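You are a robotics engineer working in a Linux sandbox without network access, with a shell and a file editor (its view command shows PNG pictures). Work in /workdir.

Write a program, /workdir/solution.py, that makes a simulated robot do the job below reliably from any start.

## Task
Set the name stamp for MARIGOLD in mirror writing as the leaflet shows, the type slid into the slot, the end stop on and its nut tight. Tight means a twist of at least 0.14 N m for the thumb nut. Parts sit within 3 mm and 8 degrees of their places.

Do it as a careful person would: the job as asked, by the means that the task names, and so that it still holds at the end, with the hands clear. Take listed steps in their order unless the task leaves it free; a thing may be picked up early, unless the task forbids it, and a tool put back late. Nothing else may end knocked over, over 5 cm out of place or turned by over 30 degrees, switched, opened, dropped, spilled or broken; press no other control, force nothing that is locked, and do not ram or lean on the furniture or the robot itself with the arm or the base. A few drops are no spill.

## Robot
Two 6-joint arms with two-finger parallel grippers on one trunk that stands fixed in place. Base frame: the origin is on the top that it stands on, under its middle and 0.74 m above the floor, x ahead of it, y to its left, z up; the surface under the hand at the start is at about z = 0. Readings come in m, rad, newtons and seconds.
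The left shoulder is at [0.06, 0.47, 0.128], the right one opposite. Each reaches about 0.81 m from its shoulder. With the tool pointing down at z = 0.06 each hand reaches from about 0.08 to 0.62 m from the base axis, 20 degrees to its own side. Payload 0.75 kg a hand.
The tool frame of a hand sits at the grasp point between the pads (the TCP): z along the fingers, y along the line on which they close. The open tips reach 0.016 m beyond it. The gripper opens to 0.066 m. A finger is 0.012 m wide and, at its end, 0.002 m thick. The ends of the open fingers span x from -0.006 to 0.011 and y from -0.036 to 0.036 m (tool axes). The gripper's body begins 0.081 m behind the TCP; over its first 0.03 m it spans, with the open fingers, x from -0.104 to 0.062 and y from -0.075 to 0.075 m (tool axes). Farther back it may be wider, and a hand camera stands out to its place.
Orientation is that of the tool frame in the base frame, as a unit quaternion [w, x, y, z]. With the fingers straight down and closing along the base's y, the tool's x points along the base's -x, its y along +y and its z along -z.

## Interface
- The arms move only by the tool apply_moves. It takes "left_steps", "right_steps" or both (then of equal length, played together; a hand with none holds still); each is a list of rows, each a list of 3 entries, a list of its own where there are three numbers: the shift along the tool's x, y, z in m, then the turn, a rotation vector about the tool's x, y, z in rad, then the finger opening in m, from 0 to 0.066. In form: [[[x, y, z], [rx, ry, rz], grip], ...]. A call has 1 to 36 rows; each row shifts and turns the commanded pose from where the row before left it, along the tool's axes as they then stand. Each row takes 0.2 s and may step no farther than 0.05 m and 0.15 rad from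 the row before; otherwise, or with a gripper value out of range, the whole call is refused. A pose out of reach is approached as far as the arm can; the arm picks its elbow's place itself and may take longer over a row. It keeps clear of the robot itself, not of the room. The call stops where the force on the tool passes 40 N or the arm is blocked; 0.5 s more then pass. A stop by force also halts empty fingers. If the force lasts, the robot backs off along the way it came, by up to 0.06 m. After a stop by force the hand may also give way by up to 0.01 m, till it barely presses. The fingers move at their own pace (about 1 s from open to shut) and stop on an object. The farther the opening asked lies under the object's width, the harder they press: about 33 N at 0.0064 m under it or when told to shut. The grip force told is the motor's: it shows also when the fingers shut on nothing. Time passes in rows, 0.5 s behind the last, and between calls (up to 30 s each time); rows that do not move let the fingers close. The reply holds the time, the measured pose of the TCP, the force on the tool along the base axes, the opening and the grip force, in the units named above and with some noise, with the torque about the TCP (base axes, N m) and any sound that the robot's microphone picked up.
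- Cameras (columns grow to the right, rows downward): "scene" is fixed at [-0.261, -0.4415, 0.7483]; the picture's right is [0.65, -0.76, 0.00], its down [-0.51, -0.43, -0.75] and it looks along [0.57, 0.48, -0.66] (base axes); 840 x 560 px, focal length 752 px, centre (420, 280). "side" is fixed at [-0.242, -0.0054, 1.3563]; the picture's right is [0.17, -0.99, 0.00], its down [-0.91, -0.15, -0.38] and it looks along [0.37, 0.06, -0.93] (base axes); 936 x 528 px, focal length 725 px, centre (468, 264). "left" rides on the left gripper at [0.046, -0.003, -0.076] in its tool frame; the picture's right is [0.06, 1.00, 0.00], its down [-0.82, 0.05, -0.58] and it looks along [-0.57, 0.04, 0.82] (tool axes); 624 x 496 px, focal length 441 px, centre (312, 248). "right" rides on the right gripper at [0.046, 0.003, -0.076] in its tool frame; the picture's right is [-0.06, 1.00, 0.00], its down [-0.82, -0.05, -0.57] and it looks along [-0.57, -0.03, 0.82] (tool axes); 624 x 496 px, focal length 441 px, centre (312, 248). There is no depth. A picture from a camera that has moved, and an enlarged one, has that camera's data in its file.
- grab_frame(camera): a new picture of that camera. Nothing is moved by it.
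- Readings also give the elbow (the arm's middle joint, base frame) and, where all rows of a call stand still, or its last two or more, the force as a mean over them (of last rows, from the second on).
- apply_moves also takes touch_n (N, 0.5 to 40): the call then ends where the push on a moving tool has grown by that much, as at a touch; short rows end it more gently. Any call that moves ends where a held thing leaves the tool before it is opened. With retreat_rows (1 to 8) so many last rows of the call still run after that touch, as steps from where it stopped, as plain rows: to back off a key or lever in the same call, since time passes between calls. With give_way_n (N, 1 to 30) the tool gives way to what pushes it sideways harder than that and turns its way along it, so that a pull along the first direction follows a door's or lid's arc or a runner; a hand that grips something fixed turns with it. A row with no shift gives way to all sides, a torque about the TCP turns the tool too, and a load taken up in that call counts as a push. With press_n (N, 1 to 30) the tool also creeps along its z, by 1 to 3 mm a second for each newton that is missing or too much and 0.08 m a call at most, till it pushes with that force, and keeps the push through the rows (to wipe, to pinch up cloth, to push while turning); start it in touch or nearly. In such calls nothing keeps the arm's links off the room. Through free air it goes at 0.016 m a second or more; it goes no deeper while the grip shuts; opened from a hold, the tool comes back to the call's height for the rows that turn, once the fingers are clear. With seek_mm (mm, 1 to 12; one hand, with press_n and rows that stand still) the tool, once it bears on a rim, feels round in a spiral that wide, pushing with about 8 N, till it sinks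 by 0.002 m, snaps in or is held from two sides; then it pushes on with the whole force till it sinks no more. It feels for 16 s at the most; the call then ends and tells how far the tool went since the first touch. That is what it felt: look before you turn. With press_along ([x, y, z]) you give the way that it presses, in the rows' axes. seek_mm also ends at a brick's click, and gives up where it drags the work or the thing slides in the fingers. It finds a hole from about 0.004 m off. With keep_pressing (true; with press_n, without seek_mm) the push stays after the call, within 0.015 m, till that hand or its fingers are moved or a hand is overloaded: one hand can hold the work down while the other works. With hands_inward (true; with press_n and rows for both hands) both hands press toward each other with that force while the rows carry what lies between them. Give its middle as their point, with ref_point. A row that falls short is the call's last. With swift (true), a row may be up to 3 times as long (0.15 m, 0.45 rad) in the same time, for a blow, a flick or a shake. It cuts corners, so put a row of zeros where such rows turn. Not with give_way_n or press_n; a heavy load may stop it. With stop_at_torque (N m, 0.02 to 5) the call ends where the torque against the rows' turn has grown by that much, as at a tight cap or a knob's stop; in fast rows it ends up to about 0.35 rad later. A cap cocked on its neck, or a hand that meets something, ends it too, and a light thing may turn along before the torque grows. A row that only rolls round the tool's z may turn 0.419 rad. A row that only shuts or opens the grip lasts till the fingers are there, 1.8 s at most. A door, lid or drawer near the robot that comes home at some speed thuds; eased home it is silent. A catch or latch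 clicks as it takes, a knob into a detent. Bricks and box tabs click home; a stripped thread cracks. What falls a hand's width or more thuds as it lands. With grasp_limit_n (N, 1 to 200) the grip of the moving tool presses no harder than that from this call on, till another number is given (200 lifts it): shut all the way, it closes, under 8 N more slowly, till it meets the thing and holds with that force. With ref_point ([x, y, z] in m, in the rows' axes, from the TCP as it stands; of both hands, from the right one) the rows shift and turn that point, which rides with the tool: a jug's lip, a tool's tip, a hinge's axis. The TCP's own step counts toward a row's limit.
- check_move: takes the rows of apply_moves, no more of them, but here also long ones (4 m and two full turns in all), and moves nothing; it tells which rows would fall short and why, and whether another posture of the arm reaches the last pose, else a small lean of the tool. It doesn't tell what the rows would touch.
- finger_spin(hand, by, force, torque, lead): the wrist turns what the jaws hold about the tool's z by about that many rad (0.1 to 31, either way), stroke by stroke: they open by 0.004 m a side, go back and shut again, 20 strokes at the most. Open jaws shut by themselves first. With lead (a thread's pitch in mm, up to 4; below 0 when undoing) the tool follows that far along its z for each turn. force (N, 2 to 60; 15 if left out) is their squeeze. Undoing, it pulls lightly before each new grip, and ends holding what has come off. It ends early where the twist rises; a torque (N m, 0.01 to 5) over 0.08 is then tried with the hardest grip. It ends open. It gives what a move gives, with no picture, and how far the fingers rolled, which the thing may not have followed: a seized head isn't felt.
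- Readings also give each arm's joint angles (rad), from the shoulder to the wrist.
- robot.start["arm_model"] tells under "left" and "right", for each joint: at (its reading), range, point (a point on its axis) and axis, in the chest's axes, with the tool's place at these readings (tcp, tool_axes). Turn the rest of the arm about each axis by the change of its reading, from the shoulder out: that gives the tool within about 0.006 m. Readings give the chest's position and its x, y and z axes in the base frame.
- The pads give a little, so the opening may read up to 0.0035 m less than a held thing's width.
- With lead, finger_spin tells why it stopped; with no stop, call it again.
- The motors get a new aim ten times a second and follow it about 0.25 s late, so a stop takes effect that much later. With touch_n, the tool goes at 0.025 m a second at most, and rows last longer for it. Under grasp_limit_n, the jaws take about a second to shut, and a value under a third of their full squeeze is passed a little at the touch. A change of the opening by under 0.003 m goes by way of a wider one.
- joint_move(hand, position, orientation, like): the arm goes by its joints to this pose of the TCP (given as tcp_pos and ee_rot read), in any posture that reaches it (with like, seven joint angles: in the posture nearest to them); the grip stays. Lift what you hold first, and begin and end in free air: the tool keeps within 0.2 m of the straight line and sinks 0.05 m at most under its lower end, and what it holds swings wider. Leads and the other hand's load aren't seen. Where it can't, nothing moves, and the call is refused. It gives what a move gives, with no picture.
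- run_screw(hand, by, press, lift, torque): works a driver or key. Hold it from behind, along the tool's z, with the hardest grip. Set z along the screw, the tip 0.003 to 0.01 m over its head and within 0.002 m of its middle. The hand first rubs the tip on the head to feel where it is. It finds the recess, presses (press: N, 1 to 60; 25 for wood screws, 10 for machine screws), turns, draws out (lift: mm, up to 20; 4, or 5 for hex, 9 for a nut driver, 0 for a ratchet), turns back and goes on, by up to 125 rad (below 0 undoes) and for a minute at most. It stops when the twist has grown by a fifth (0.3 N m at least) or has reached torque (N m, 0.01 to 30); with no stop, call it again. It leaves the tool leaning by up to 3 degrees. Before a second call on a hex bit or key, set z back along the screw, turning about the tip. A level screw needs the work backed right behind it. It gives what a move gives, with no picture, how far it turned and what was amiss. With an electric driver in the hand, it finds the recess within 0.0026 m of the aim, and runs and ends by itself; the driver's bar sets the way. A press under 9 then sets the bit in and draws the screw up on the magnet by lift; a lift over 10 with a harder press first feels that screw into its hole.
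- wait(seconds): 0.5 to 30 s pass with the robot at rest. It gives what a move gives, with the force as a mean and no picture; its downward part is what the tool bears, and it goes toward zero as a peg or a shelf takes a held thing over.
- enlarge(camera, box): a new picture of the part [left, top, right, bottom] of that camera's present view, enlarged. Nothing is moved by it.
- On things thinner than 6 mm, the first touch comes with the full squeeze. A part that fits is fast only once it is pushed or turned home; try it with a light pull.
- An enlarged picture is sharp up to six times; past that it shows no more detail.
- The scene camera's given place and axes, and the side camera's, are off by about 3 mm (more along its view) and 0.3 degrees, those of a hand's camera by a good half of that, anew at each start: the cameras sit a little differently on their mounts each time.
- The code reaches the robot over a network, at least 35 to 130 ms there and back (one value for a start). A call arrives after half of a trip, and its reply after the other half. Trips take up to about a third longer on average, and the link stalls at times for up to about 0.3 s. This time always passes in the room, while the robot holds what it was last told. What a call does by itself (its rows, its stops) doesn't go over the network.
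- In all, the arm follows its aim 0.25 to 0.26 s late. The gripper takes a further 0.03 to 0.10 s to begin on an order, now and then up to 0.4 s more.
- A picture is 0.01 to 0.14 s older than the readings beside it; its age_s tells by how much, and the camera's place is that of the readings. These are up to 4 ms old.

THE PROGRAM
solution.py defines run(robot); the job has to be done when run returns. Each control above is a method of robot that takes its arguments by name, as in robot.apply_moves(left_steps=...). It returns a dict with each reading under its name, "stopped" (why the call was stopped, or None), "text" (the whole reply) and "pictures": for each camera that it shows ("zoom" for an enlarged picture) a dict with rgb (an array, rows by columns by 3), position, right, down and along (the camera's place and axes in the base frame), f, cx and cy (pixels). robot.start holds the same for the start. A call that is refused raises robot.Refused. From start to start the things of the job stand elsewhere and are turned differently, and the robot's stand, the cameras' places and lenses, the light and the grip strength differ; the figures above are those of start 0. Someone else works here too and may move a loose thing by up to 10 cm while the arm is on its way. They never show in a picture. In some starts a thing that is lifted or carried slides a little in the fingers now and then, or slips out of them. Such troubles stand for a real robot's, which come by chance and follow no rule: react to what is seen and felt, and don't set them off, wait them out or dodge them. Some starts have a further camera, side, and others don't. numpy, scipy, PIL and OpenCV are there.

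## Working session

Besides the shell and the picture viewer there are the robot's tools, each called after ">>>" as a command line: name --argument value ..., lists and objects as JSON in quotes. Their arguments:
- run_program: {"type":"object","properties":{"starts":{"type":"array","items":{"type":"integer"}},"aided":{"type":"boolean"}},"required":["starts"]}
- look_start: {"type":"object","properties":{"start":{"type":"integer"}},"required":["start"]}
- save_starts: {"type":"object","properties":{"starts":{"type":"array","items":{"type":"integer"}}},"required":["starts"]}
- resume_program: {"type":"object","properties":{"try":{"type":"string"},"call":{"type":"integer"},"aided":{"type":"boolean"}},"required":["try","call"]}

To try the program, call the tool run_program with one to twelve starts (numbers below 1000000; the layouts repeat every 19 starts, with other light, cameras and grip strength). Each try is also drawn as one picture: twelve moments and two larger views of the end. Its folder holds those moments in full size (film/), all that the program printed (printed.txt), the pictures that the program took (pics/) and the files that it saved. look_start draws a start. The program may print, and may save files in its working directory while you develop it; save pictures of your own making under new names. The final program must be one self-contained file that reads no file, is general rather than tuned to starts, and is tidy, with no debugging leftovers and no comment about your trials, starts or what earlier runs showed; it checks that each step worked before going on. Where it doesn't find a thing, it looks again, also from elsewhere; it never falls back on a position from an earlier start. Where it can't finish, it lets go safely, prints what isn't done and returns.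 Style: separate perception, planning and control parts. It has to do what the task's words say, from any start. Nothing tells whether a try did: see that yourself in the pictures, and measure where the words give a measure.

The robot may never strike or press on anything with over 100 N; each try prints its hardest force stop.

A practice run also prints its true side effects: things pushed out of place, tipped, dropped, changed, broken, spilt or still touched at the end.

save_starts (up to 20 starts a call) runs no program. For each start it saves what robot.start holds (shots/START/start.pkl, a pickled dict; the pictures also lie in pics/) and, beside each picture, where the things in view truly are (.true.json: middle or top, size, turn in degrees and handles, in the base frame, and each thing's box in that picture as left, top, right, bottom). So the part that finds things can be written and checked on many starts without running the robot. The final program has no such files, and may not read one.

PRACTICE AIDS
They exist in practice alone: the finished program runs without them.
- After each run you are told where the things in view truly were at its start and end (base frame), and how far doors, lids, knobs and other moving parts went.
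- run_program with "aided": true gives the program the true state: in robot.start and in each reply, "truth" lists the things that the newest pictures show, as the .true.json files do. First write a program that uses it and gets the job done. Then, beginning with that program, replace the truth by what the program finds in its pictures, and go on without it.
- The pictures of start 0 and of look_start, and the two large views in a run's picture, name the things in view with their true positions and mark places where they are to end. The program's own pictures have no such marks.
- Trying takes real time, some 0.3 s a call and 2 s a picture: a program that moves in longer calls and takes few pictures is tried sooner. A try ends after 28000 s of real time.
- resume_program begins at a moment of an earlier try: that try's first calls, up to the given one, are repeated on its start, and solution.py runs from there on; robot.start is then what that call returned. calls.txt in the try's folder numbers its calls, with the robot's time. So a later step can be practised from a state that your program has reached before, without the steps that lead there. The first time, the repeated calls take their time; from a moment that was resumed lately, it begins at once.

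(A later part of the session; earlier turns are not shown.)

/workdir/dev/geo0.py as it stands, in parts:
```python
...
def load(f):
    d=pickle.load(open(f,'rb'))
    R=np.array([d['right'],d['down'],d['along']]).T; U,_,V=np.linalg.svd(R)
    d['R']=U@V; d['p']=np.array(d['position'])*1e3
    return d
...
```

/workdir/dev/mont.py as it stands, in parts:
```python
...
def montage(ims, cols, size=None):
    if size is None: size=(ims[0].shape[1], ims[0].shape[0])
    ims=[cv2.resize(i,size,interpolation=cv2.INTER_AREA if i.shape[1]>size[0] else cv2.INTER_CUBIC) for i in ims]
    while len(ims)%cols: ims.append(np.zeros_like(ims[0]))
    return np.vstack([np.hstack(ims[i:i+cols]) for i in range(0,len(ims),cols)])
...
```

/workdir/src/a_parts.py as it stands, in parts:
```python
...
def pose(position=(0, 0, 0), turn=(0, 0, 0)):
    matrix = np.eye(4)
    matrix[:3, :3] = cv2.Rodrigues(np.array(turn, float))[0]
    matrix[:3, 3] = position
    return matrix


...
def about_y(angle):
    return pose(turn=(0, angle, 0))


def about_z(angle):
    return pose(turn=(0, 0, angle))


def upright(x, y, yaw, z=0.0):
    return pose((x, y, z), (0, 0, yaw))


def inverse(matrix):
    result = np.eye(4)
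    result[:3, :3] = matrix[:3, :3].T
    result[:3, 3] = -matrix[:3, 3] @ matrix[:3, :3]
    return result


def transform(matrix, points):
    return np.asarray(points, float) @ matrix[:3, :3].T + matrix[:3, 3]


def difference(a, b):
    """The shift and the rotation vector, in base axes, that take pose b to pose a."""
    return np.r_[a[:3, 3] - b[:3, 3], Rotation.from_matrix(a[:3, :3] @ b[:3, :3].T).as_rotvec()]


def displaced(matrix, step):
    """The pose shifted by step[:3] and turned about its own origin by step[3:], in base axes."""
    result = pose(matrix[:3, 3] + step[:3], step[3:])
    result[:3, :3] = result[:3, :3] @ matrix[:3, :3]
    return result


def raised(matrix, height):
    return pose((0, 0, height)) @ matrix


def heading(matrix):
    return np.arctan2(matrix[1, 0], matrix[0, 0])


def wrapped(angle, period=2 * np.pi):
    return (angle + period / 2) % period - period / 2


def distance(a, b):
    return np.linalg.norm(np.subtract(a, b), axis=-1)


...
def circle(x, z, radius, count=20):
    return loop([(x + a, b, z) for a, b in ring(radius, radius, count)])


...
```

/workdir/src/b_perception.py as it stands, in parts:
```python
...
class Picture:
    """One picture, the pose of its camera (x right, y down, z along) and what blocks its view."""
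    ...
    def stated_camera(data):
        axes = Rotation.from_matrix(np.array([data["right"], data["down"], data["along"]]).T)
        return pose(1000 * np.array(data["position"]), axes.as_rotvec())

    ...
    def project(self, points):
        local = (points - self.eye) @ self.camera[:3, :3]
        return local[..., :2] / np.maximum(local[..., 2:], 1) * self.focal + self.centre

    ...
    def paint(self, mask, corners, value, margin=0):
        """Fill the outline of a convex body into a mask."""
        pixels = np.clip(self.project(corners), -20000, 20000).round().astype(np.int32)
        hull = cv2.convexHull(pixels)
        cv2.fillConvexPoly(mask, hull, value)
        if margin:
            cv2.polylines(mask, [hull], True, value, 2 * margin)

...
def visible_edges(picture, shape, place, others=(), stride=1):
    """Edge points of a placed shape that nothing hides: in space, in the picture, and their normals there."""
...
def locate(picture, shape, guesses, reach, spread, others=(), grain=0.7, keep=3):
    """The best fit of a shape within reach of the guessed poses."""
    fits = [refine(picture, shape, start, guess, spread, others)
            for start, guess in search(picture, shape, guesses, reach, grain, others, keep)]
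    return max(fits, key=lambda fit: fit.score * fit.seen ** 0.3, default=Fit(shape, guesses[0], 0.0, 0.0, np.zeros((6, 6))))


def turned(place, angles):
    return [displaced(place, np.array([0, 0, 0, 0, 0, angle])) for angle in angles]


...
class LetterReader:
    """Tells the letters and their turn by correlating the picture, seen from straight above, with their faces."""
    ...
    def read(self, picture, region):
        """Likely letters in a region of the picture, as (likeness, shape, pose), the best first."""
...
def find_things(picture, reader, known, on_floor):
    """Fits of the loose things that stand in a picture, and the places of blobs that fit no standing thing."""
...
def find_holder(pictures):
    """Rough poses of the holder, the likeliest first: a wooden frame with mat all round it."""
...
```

```bash
cd /workdir; cat > src/c_model.py <<'E'

# ======================================================================================
# The arm model and its calibration
# ======================================================================================

SIDES = ("left", "right")
UPPER_ARM, FOREARM, HAND = (59.55, 0.0, 300.0), 300.0, 199.7
FINGERTIP = np.array([3.0, 0.0, 15.5])
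POINTING_DOWN = np.diag([-1.0, 1.0, -1.0, 1.0])


class Linkage:
    """The kinematics of one arm, in the angles that its joints read."""

    def __init__(self, side):
        self.shoulder = np.array([60.0, 470.0 if side == "left" else -470.0, 128.0])
        self.signs = np.array([-1, 1, 1, -1, 1, -1]) if side == "left" else np.ones(6)

    def frames(self, angles):
        """The tool's pose, and a point on and the direction of each joint's axis."""
        a = angles * self.signs
        base = pose(self.shoulder, (0, 0, a[0]))
        elbow = base @ about_y(a[1]) @ pose(UPPER_ARM, (0, a[2], 0))
        wrist = elbow @ pose((0, 0, FOREARM), (0, 0, a[3]))
        tool = wrist @ about_y(a[4]) @ pose((0, 0, HAND), (0, 0, a[5]))
        points = np.array([frame[:3, 3] for frame in (base, base, elbow, wrist, wrist, wrist)])
        axes = np.array([base[:3, 2], base[:3, 1], base[:3, 1], elbow[:3, 2], wrist[:3, 1], tool[:3, 2]])
        return tool, points, axes * self.signs[:, None]

    def tool(self, angles):
        return self.frames(angles)[0]

    def jacobian(self, angles, point):
        """How a point that rides with the tool shifts, and how the tool turns, with each joint."""
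        _, points, axes = self.frames(angles)
        return np.vstack([np.cross(axes, point - points).T, axes.T])

    def weight(self, angles):
        """About how hard gravity twists each joint (N m)."""
        tool, points, axes = self.frames(angles)
        masses = ((8, (points[1] + points[2]) / 2, 1), (7, (points[2] + points[3]) / 2, 3), (9, points[3] + 80 * tool[:3, 2], 5))
        return sum((np.arange(6) <= last) * (axes * np.cross(centre - points, (0, 0, -newtons))).sum(1)
                   for newtons, centre, last in masses) / 1000

    def solve(self, tool):
        """The joint angles for a pose, elbow up; beyond its reach the arm is stretched toward it."""
        reach = tool[:3, 3] - HAND * tool[:3, 2] - self.shoulder
        upper, slant = np.hypot(UPPER_ARM[0], UPPER_ARM[2]), np.arctan2(UPPER_ARM[0], UPPER_ARM[2])
        bend = np.arccos(np.clip((reach @ reach - upper ** 2 - FOREARM ** 2) / (2 * upper * FOREARM), -1, 1))
        base = np.arctan2(reach[1], reach[0])
        shoulder = (np.arctan2(np.hypot(reach[0], reach[1]), reach[2]) - slant
                    - np.arctan2(FOREARM * np.sin(bend), upper + FOREARM * np.cos(bend)))
        rest = about_y(-shoulder - bend - slant) @ about_z(-base) @ tool
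        wrist = np.arctan2(rest[1, 2], rest[0, 2]), np.arccos(np.clip(rest[2, 2], -1, 1)), np.arctan2(rest[2, 1], -rest[2, 0])
        return np.array([base, shoulder, bend + slant, *wrist]) * self.signs

    def margin(self, angles):
        """How far the joints are from their stops, from a stretched arm and from a straight wrist."""
        _, shoulder, elbow, forearm, wrist, roll = angles * self.signs
        return min(1.2 - shoulder, shoulder + 0.4, elbow - 0.42, 3.0 - elbow, 2.2 - abs(forearm),
                   wrist - 0.25, 2.17 - wrist, 3.02 - abs(roll))


class Calibration:
    """What the readings miss: each joint's offset and give, and each camera's seat, fitted to views of the holder."""

    SPREAD = np.r_[0.012, 0.03, 0.03, 0.04, 0.04, 0.04, 1e-4, 0.002, 0.002, 0.015, 0.005, 1e-4, [1.5] * 3, [0.003] * 3]
    HOLDER_SPREAD = np.array([15, 15, 4 * DEG])

    def __init__(self, linkages, mounts, holder):
        self.linkages, self.mounts, self.views = linkages, mounts, []
        self.first = np.r_[np.zeros(2 * len(self.SPREAD)), holder[:2, 3], heading(holder)]
        self.values = self.first.copy()

    @property
    def holder(self):
        return upright(*self.values[-3:])

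    def span(self, side):
        return np.arange(len(self.SPREAD)) + SIDES.index(side) * len(self.SPREAD)

    def bias(self, side, angles):
        values = self.values[self.span(side)]
        return values[:6] + values[6:12] * self.linkages[side].weight(angles)

    def tool(self, side, angles):
        """Where the tool truly is at these readings."""
        return self.linkages[side].tool(angles + self.bias(side, angles))

    def mount(self, side):
        return displaced(self.mounts[side], self.values[self.span(side)][12:])

    def readings(self, side, tool):
        """What the joints read when the tool truly has this pose."""
        angles = self.linkages[side].solve(tool)
        return angles - self.bias(side, angles)

    def add(self, side, angles, camera, fit):
        """Take in one more view of the holder and fit everything anew."""
        lever = np.eye(6)
        lever[:3, 3:] = np.cross(np.eye(3), fit.pose[:3, 3] - camera[:3, 3]).T
        covariance = 3 * np.linalg.inv(fit.information + 1e-3 * np.eye(6)) + lever @ np.diag([0.2 ** 2] * 3 + [0.0012 ** 2] * 3) @ lever.T
        weight = self.linkages[side].weight(angles)
        self.views.append((side, angles, weight, inverse(camera) @ fit.pose, np.linalg.inv(covariance)))
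        for iteration in range(3):
            self.improve(tolerant=iteration > 0)

    def improve(self, tolerant):
        prior = 1 / np.square(np.r_[self.SPREAD, self.SPREAD, self.HOLDER_SPREAD])
        normal, gradient = np.diag(prior), prior * (self.first - self.values)
        for side, angles, weight, seen, information in self.views:
            span, linkage = self.span(side), self.linkages[side]
            angles = angles + self.values[span[:6]] + self.values[span[6:12]] * weight
            tool = linkage.tool(angles)
            camera = tool @ self.mount(side)
            holder = camera @ seen
            joints = linkage.jacobian(angles, holder[:3, 3])
            jacobian = np.zeros((6, len(self.values)))
            jacobian[:, span[:12]] = np.hstack([joints, joints * weight])
            jacobian[:3, span[12:15]] = jacobian[3:, span[15:]] = tool[:3, :3]
            jacobian[:3, span[15:]] = np.cross(tool[:3, :3].T, holder[:3, 3] - camera[:3, 3]).T
            jacobian[(0, 1, 5), (-3, -2, -1)] = -1
            error = difference(self.holder, holder)
            if tolerant:
                information = information / (1 + error @ information @ error / 20)
            normal += jacobian.T @ information @ jacobian
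            gradient += jacobian.T @ information @ error
        self.values += np.linalg.solve(normal, gradient)


def finger_corners(opening):
    """For each finger the corners of its blade and of its root, in tool axes."""
    blade = [(x, y, 15.5) for x in (-2, 8.5) for y in (0, 2)] + [(x, y, -45) for x in (-21, 25.5) for y in (4.5, 22)]
    root = [(x, y, z) for x in (-21, 24) for y in (4.5, 22) for z in (-43, -60)]
    return [(np.array(part) + (0, opening / 2, 0)) * (1, side, 1) for side in (1, -1) for part in (blade, root)]


def hand_spheres(opening):
    """Spheres (x, y, z, radius) that fill the hand, in tool axes."""
    finger = [(0, 1, 13.5, 2.5), (6, 1, 13.5, 2.5), (-1.5, 2, 7, 3.5), (7.5, 2, 7, 3.5), (-3, 3.5, -1, 4.5), (9, 3.5, -1, 4.5),
              (-5, 6, -12, 6), (3, 6, -12, 6), (11, 6, -12, 6), (-8, 9, -27, 8), (13, 9, -27, 8),
              (-11, 13, -46, 12), (15, 13, -46, 12), (-11, 13, -68, 13), (15, 13, -68, 13)]
    spheres = [(x, side * (y + opening / 2), z, radius) for x, y, z, radius in finger for side in (1, -1)]
    spheres += [(x, y, -102, 24) for x in (-12, 12) for y in (-54, -20, 20, 54)]
    spheres += [(51, 0, -83, 14), (-48, 0, -112, 22), (-84, 0, -115, 28), (0, 0, -140, 32), (0, 0, -172, 32), (0, 0, -200, 36)]
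    return np.array(spheres, float)

E
cat > tmp/t11.py <<'E'
import sys,time,glob,pickle,json,os
for f in('a_parts','b_perception','c_model'): exec(open(f'src/{f}.py').read())
sys.path.insert(0,'dev'); from mont import montage
np.set_printoptions(precision=1,suppress=True,linewidth=200)
Thing=namedtuple('Thing','shape pose margin')
REAL=[0,1,3,4,5,6]; LK={s:Linkage(s) for s in SIDES}
def pic(f,cal):
    d=pickle.load(open(f,'rb')); side=d['cam']; q=np.array(d['reading'][side+'_joint angles'])[REAL]
    tool=cal.tool(side,q); p=Picture(d,tool@cal.mount(side))
    for c in finger_corners(d['reading'][side+'_opening']*1e3): p.paint(p.open,transform(tool,c),0,8)
    return p,side,q
def make(s,idx,verbose=False):
    st=pickle.load(open(f'shots/{s}/start.pkl','rb'))
    mounts={k:inverse(LK[k].tool(np.array(st[k+'_joint angles'])[REAL]))@Picture.stated_camera(st['pictures'][k]) for k in SIDES}
    cal=Calibration(LK,mounts,find_holder([Picture(st['pictures']['scene'])])[0])
    for side in SIDES:
        for n,i in enumerate(idx):
            p,side,q=pic(f'runs/005_start{s}/{side}{i:02d}.pkl',cal); t=time.time(); H=cal.holder
            if n<2: fit=locate(p,HOLDER,[raised(g,z) for g in turned(H,np.arange(-8,9,2)*DEG) for z in(-16,-8,0,8,16)],40,np.r_[[20]*3,[.1]*3],grain=1.2)
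            else: fit=locate(p,HOLDER,[raised(g,z) for g in turned(H,np.arange(-2,3,2)*DEG) for z in(-5,0,5)],12,np.r_[[10]*3,[.05]*3],grain=1,keep=2)
            t1=time.time(); d=difference(fit.pose,H)
            if fit.score>.45: cal.add(side,q,p.camera,fit)
            if verbose: print(side,i,round(fit.score,2),round(fit.seen,2),d[:3],d[3:]/DEG,round(t1-t,2),round(time.time()-t1,2))
    return cal
if __name__=='__main__':
  reader=LetterReader()
  for s in(0,17):
    cal=make(s,[1,4,8,12,15,19,23,25],True); print(cal.values[-3:],cal.values[:36].reshape(2,-1)*np.r_[[1e3]*12,1,1,1,[1e3]*3])
    pickle.dump(cal.values,open(f'tmp/cal{s}.pkl','wb'))
    T=json.load(open(f'shots/{s}/pics/000_side.true.json'))['things']; TC=np.array([t['centre'][:2] for t in T])*1e3; ims=[]
    for f in sorted(glob.glob(f'runs/005_start{s}/left??.pkl')+glob.glob(f'runs/005_start{s}/right??.pkl'))[::3]:
        p,side,q=pic(f,cal); t=time.time()
        fits,strays=find_things(p,reader,[Thing(HOLDER,cal.holder,0)],lambda X:(X[...,0]<520)&(X[...,0]>0)&(np.abs(X[...,1]-50)<420)&(np.hypot(X[...,0],X[...,1])>55))
        o=[]
        for ft in fits:
            j=distance(TC,ft.pose[:2,3]).argmin(); o.append(f"{ft.shape.name[-3:]}/{T[j]['name'][5:8]} {ft.score:.2f} {distance(TC[j],ft.pose[:2,3]):.1f} {wrapped(heading(ft.pose)-T[j]['yaw']*DEG,ft.shape.symmetry)/DEG:.0f}")
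        print(f[-11:-4],round(time.time()-t,1),' | '.join(o),len(strays))
        im=p.rgb[...,::-1].copy(); im[p.open==0,0]=120
        for ft in fits:
            for u in visible_edges(p,ft.shape,ft.pose)[1]: cv2.circle(im,tuple(int(x) for x in u.round()),0,(255,0,255))
        for x in strays: cv2.circle(im,tuple(int(x) for x in p.project(x)),12,(0,0,255),2)
        ims.append(im)
    cv2.imwrite(f'tmp/d{s}.png',montage(ims,6,(312,248)))
E
python3 tmp/t11.py
```

```text
left 1 0.91 0.62 [-1.8 -1.9  0.1] [ 1.3 -1.5 -3.3] 0.18 0.0
left 4 0.95 0.53 [6.7 2.3 3.2] [ 0.2 -0.  -0.1] 0.17 0.0
left 8 0.94 0.47 [0.6 0.1 0.4] [-0.  -0.1  0.1] 0.11 0.01
left 12 0.92 0.44 [ 0.7  2.  -1.3] [-0.2 -0.3 -0.2] 0.11 0.01
left 15 0.91 1.0 [-0.2 -0.5  1.6] [ 0.  -0.2 -0.1] 0.14 0.01
left 19 0.94 0.63 [-0.1  0.3 -0.5] [-0.1 -0.3  0.1] 0.12 0.01
left 23 0.93 0.53 [-0.5 -0.2  0.5] [-0. -0. -0.] 0.12 0.01
left 25 0.92 1.0 [-0.8 -0.5  1. ] [ 0.1  0.7 -0.2] 0.16 0.01
right 1 0.95 0.47 [-1.2  5.9  0.9] [ 1.6  2.2 -0.2] 0.19 0.01
right 4 0.96 0.44 [-4.   0.8 -4.2] [-0.6  0.1  0. ] 0.14 0.01
right 8 0.96 0.93 [0.8 0.4 0.4] [0.4 0.3 0. ] 0.1 0.01
right 12 0.95 0.51 [-0.5 -0.7 -0.8] [0.  0.6 0. ] 0.1 0.02
right 15 0.94 0.79 [ 0.  -1.7 -1.6] [-0.2  0.   0. ] 0.16 0.02
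right 19 0.95 0.61 [-0.1  0.1 -0.3] [ 0.2 -0.1 -0. ] 0.12 0.02
right 23 0.97 0.38 [-0.7  0.3 -0.4] [-0.1  0.3  0. ] 0.1 0.02
right 25 0.97 0.57 [-0.2  0.   0.2] [-0.   0.4  0.1] 0.12 0.03
[334.9  16.8  -1.6] [[-10.4   2.2   1.3  41.1  -3.1  35.6   0.   -0.1  -0.8  -5.    0.9   0.    3.    1.   -0.   -1.8   2.4  -0.4]
 [  3.6   4.7   6.5 -34.    8.7  -0.9   0.   -0.4  -0.1   1.3  -2.4  -0.    0.4   2.2  -1.2  -1.6  -0.3  -0.4]]
/left00 0.2 r M/r m 0.92 3.1 -1 | r E/r e 0.87 3.5 -0 1
/left03 0.3 r M/r m 0.90 2.6 -1 4
/left06 0.2  1
/left09 0.6 r O/r o 0.91 1.5 -1 | r A/r a 0.90 1.8 1 | r L/r l 0.90 1.9 1 | r M/r m 0.93 2.6 -1 | r G/r g 0.90 2.3 -1 | ank/ sp 0.86 2.0 -1 | nut/ nu 0.90 2.8 -0 | top/top 0.90 1.3 -1 0
/left12 0.4 r A/r a 0.92 2.5 -0 | r L/r l 0.91 2.7 -1 | r M/r m 0.89 3.1 -1 | nut/ nu 0.87 3.5 0 1
/left15 0.4 r A/r a 0.93 2.2 -1 | r O/r o 0.95 2.3 1 | ank/ sp 0.85 2.2 -1 2
/left18 0.1 r L/r l 0.83 1.6 -0 | r O/r o 0.90 0.9 0 0
/left21 0.4 r A/r a 0.88 1.5 -0 | r R/r r 0.90 3.1 -1 4
/left24 0.7 r M/r m 0.93 3.6 -1 | r L/r l 0.95 3.0 -0 | r G/r g 0.89 3.0 -1 | nut/ nu 0.91 3.4 0 | top/top 0.88 2.7 -0 0
right01 0.1  1
right04 0.5 r N/r n 0.89 1.9 1 | r I/r i 0.67 6.9 -8 | ank/ sp 0.91 2.6 -0 1
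right07 0.2 r O/r o 0.93 3.5 -0 | r N/r n 0.89 3.4 0 1
right10 0.0  0
right13 0.2 r O/r o 0.58 3.2 -90 | r N/r n 0.92 3.1 0 1
right16 0.1 r O/r o 0.90 2.6 -0 | r N/r n 0.90 2.6 0 1
right19 0.9 r A/r a 0.91 2.8 1 | r I/r l 0.73 4.3 -1 | nut/hol 0.59 80.8 0 | ank/ sp 0.79 3.4 1 | nut/ nu 0.87 3.4 0 | top/top 0.89 2.5 -0 2
right22 0.3 r A/r a 0.93 1.7 -0 2
right25 0.1 r R/r r 0.93 4.3 -1 2
left 1 0.96 0.45 [7.7 8.6 1.8] [ 1.6 -1.7  3.2] 0.22 0.0
left 4 0.95 0.55 [-2.2  2.3  2.1] [ 0.1 -0.4 -0.4] 0.23 0.0
left 8 0.95 0.51 [-1.1  0.1  0.4] [ 0.  -0.1 -0.2] 0.12 0.01
left 12 0.95 0.5 [ 0.2  0.7 -0.8] [ 0.6 -0.1 -0.2] 0.12 0.01
left 15 0.9 0.88 [-0.5  0.   1.1] [-0.1  0.2 -0. ] 0.14 0.01
left 19 0.93 0.69 [-0.5  0.5 -0.8] [-0. -0. -0.] 0.13 0.01
left 23 0.91 0.7 [ 0.6 -0.7  1.7] [-0.3  0.1  0.1] 0.16 0.01
left 25 0.93 0.99 [-0.8  0.8 -0.8] [ 0.2  0.8 -0. ] 0.16 0.01
right 1 0.94 0.51 [0.9 3.2 0.3] [-0.8 -0.9 -0.2] 0.24 0.02
right 4 0.92 0.46 [-1.7  2.4 -0.2] [-0.4  0.4 -0.3] 0.29 0.03
right 8 0.93 0.87 [0.1 0.9 0.1] [ 0.3 -0.3 -0.1] 0.14 0.02
right 12 0.92 0.56 [-0.1 -0.  -0.4] [-0.1  0.2 -0. ] 0.26 0.04
right 15 0.93 0.86 [-0.3 -0.2 -1.5] [-0.3 -0.6 -0.1] 0.27 0.02
right 19 0.93 0.64 [ 0.7  0.1 -0.6] [ 0.1 -0.7 -0.1] 0.13 0.02
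right 23 0.96 0.4 [ 0.   0.4 -0. ] [-0.1 -0.1 -0.1] 0.11 0.03
right 25 0.95 0.62 [ 0.4 -0.8 -1.3] [-0.3 -0.1 -0.1] 0.15 0.03
[341.4  17.9  -1.6] [[ -9.1  -1.1   4.9  37.3 -41.8 -70.4   0.    0.1  -0.    4.3   1.    0.    0.3  -0.4  -1.4  -3.7   0.2   0.5]
 [-15.9  -7.9   4.5  15.7 -10.7 -24.3   0.    0.4   0.    1.    1.2  -0.   -0.1  -0.6  -0.5  -5.   -0.3  -0. ]]
/left00 0.3 r R/r r 0.90 9.4 -0 | r E/r e 0.89 9.6 -1 | r G/r g 0.90 9.7 -0 1
/left03 0.6 r I/r i 0.90 7.7 0 | r R/r r 0.91 9.1 1 | ank/ sp 0.88 7.5 -1 | nut/ nu 0.89 7.9 0 | top/top 0.61 23.6 -2 2
/left06 0.4 r I/r i 0.89 6.0 0 | ank/ sp 0.84 7.0 -1 1
/left09 0.6 r M/r m 0.90 5.9 0 | r L/r l 0.92 6.7 -1 | ank/ sp 0.94 7.2 -1 | top/top 0.91 7.5 -1 1
/left12 0.4 r R/r r 0.91 9.1 -0 | r E/r e 0.95 9.4 -1 | r G/r g 0.89 9.1 -0 | nut/ nu 0.94 8.1 -0 | top/top 0.87 7.9 -1 0
/left15 0.4 r I/r i 0.94 5.7 0 | r M/r m 0.92 5.8 0 | nut/ nu 0.88 5.6 -0 | ank/ sp 0.83 6.7 -1 | ank/ sp 0.86 4.6 -1 1
/left18 0.3 r M/r m 0.87 5.5 -0 | nut/ nu 0.88 5.0 -0 1
/left21 0.4 r I/r i 0.92 8.3 -0 | nut/ nu 0.94 8.2 -0 2
/left24 0.4 r L/r l 0.92 5.0 -1 | ank/ sp 0.92 6.3 -2 2
right01 0.1 r A/r a 0.92 5.0 -1 1
right04 0.3 r A/r a 0.94 5.2 -1 | r N/r n 0.88 4.7 0 | nut/hol 0.68 73.9 0 1
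right07 0.4 r M/r m 0.91 6.5 -0 | r A/r a 0.88 5.1 -1 | r N/r n 0.81 4.5 0 | nut/ nu 0.83 7.1 0 1
right10 0.0  0
right13 0.3 r M/r m 0.90 6.3 0 | r A/r a 0.89 4.9 -2 | r N/r n 0.88 4.5 -0 2
right16 0.2 r A/r a 0.95 5.2 -1 | r N/r n 0.83 4.8 0 3
right19 0.4 nut/hol 0.65 70.6 0 | ank/ sp 0.77 9.6 -1 1
right22 0.3 r M/r m 0.87 6.5 -1 | ank/ sp 0.85 7.9 1 1
right25 0.2 r I/r i 0.89 7.2 -2 | nut/ nu 0.80 7.8 0 1
```

```bash
cd /workdir; cat > tmp/t12.py <<'E'
import sys; sys.path.insert(0,'dev')
from lib1 import *
np.set_printoptions(precision=1)
for run in('005_start0','005_start17','006_start0'):
  L=pickle.load(open(f'runs/{run}/log.pkl','rb'))
  for side in('left','right'):
    S=[l for l in L if l['side']==side and not l['reading']['stopped']]
    if len(S)<10: continue
    q=np.array([np.array(l['reading'][side+'_joint angles'])[REAL] for l in S]); c=np.array([l['q'] for l in S]); d=np.diff(c,axis=0); e=(c-q)[1:]*1e3
    print(run,side,len(S))
    for nm,m in(('up big',d>.04),('dn big',d<-.04),('up sm',(d>.0005)&(d<.04)&(np.diff(q,axis=0)>.0015)),('dn sm',(d<-.0005)&(d>-.04)&(np.diff(q,axis=0)<-.0015))):
        print('  ',nm,' '.join(f"{np.median(e[m[:,j],j]):6.1f}±{np.std(e[m[:,j],j]):4.1f}({m[:,j].sum():2d})" if m[:,j].any() else ' '*15 for j in range(6)))
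L=pickle.load(open(f'runs/006_start0/log.pkl','rb'))
S=[l for l in L if l['side']=='right'][4:44]
for l in S: print(round(l['reading']['t'],1),np.round((l['q']-S[0]['q'])*1e3).astype(int),np.round((np.array(l['reading']['right_joint angles'])[REAL]-S[0]['q'])*1e3).astype(int))
E
python3 tmp/t12.py
```

```text
005_start0 left 59
   up big    3.9± 3.3(15)    3.0± 4.6(28)    4.2± 4.5(30)    2.6± 3.4(18)    2.6± 4.9(26)    3.6± 3.9(21)
   dn big   -1.5± 2.5(16)  -14.1± 8.0(26)   -8.9± 7.4(26)   -0.0± 5.0(15)   -4.9± 4.5(31)   -4.0± 4.7(19)
   up sm    5.1± 2.2( 2)   -0.7± 2.6( 2)   24.3± 0.0( 1)    3.8± 2.0( 6)                    0.2± 6.7( 4)
   dn sm   -2.6± 1.7( 4)                                   -2.3± 4.1( 7)                   -1.8± 2.1( 3)
005_start0 right 28
   up big    1.6± 1.5(13)   -0.6± 4.6(12)    8.8± 3.7(13)   11.8± 3.1(13)   -4.2± 4.5(13)    4.4± 3.9(13)
   dn big   -6.2± 2.0(13)  -19.7± 6.5(13)    1.8± 8.4(12)    6.6± 4.1(13)   -8.5± 2.9(13)   -5.9± 5.1(14)
   up sm                    8.6± 0.0( 1)                   10.4± 0.0( 1)  -11.8± 0.0( 1)                
   dn sm                  -24.2± 0.0( 1)   11.3± 7.0( 2)                                                
005_start17 left 43
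   up big    2.3± 1.9(13)    5.2± 5.2(21)    4.4± 7.3(18)    1.9± 4.1(15)    1.8± 8.4(19)    6.4± 7.3(17)
   dn big   -1.7± 3.9(14)  -16.1± 7.2(14)   -6.3±10.7(17)    0.0± 5.1(12)   -0.8± 6.4(22)   -0.0± 4.9(17)
   up sm    2.6± 0.3( 2)   11.6± 6.8( 3)   -2.7± 8.8( 4)    1.5± 6.2( 5)                    5.3± 4.6( 2)
   dn sm   -2.7± 0.3( 3)   -2.7± 4.5( 3)  -18.1± 1.3( 2)    0.3± 6.7( 5)                   -6.0± 0.0( 1)
005_start17 right 28
   up big    0.2± 2.3(13)    5.2± 5.2(12)    7.4± 3.4(13)    4.3± 2.6(13)   -3.3± 4.9(13)    3.4± 3.3(13)
   dn big   -3.0± 1.4(13)  -14.5± 6.6(13)   -2.2± 8.4(12)    0.9± 3.6(13)   -6.5± 3.2(13)   -2.6± 3.1(14)
   up sm                    6.6± 0.0( 1)                    5.4± 0.0( 1)   -6.8± 0.0( 1)                
   dn sm                  -21.2± 0.0( 1)    2.3± 2.0( 2)                                                
006_start0 right 67
   up big                                                                                                
   dn big                                                                                                
   up sm    1.3± 1.8(16)   -0.8± 2.0(14)   11.0± 2.1(12)   11.0± 2.4(13)   -7.6± 1.7(11)   -0.7± 3.2(12)
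   dn sm   -1.9± 0.7( 8)  -28.3± 1.5( 6)    4.0± 2.8(18)    4.5± 2.7( 8)  -10.1± 1.7( 8)   -3.7± 4.1( 8)
12.4 [0 0 0 0 0 0] [ -4   1  -5 -10   9   1]
13.2 [ 1  3 -3  2  2  2] [ -2   5  -7 -10   9   1]
14.0 [ 3  6 -6  4  4  4] [ 3  5 -7 -8  9  5]
14.9 [ 4  9 -9  6  6  6] [  3  10 -14  -5  14   7]
15.8 [  6  12 -12   8   8   8] [  5  13 -19  -5  16   7]
16.6 [  7  15 -15  10  10  10] [  7  13 -19  -5  16   8]
17.4 [  9  18 -18  12  12  12] [  7  19 -21  -1  19  15]
18.2 [ 10  21 -21  14  14  14] [  8  20 -23  -1  19  19]
19.1 [ 12  24 -24  16  16  16] [  8  22 -24   9  19  19]
19.9 [ 14  27 -27  18  18  18] [  8  26 -24  11  19  19]
20.7 [ 15  30 -30  20  20  20] [ 10  26 -26  11  19  19]
21.9 [ 15  30 -30  20  20  20] [ 10  26 -26  11  19  19]
23.2 [ 15  30 -30  20  20  20] [ 12  27 -26  11  21  19]
24.4 [ 15  30 -30  20  20  20] [ 12  27 -28  11  21  19]
25.6 [ 15  30 -30  20  20  20] [ 12  27 -28  11  21  19]
26.4 [ 13  27 -27  18  18  18] [ 12  27 -28  11  21  19]
27.2 [ 12  24 -24  16  16  16] [ 12  27 -28  11  21  19]
28.1 [ 10  21 -21  14  14  14] [ 12  27 -30   8  26  19]
28.9 [  9  18 -18  12  12  12] [ 12  27 -31   8  26  19]
29.7 [  7  15 -15  10  10  10] [ 12  27 -30   1  25  19]
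30.5 [  6  12 -12   8   8   8] [  8  27 -28   1  21  17]
31.4 [ 4  9 -9  6  6  6] [  7  27 -26   1  21  13]
32.3 [ 3  6 -6  4  4  4] [  7  27 -17   1  16   5]
33.1 [ 1  3 -3  2  2  2] [  3  27 -14   1  14   1]
33.9 [0 0 0 0 0 0] [  3  27 -12  -3   9   0]
34.7 [-2 -3  3 -2 -2 -2] [ 1 26 -7 -3  9 -2]
35.6 [-3 -6  6 -4 -4 -4] [ 0 24 -5 -6  5 -2]
36.4 [-5 -9  9 -6 -6 -6] [-4 19 -2 -8  4 -6]
37.2 [ -6 -12  12  -8  -8  -8] [ -4  17   2 -10   0  -6]
38.0 [ -8 -15  15 -10 -10 -10] [ -6  17   2 -10   0  -7]
38.9 [ -9 -18  18 -12 -12 -12] [ -7  10   7 -11  -2  -7]
39.7 [-11 -21  21 -14 -14 -14] [ -7  10   9 -22  -3  -7]
40.5 [-12 -24  24 -16 -16 -16] [ -9   8   9 -22  -3  -9]
41.3 [-14 -27  27 -18 -18 -18] [-11   1  16 -24  -7  -9]
42.1 [-15 -30  30 -20 -20 -20] [-13   1  16 -24  -7 -11]
43.3 [-15 -30  30 -20 -20 -20] [-13   1  16 -24  -7 -11]
44.6 [-15 -30  30 -20 -20 -20] [-13  -1  17 -24  -7 -11]
45.8 [-15 -30  30 -20 -20 -20] [-13  -1  17 -24  -9 -11]
47.0 [-15 -30  30 -20 -20 -20] [-13  -2  17 -24  -9 -11]
47.8 [-14 -27  27 -18 -18 -18] [-13  -2  17 -24  -9 -11]
```

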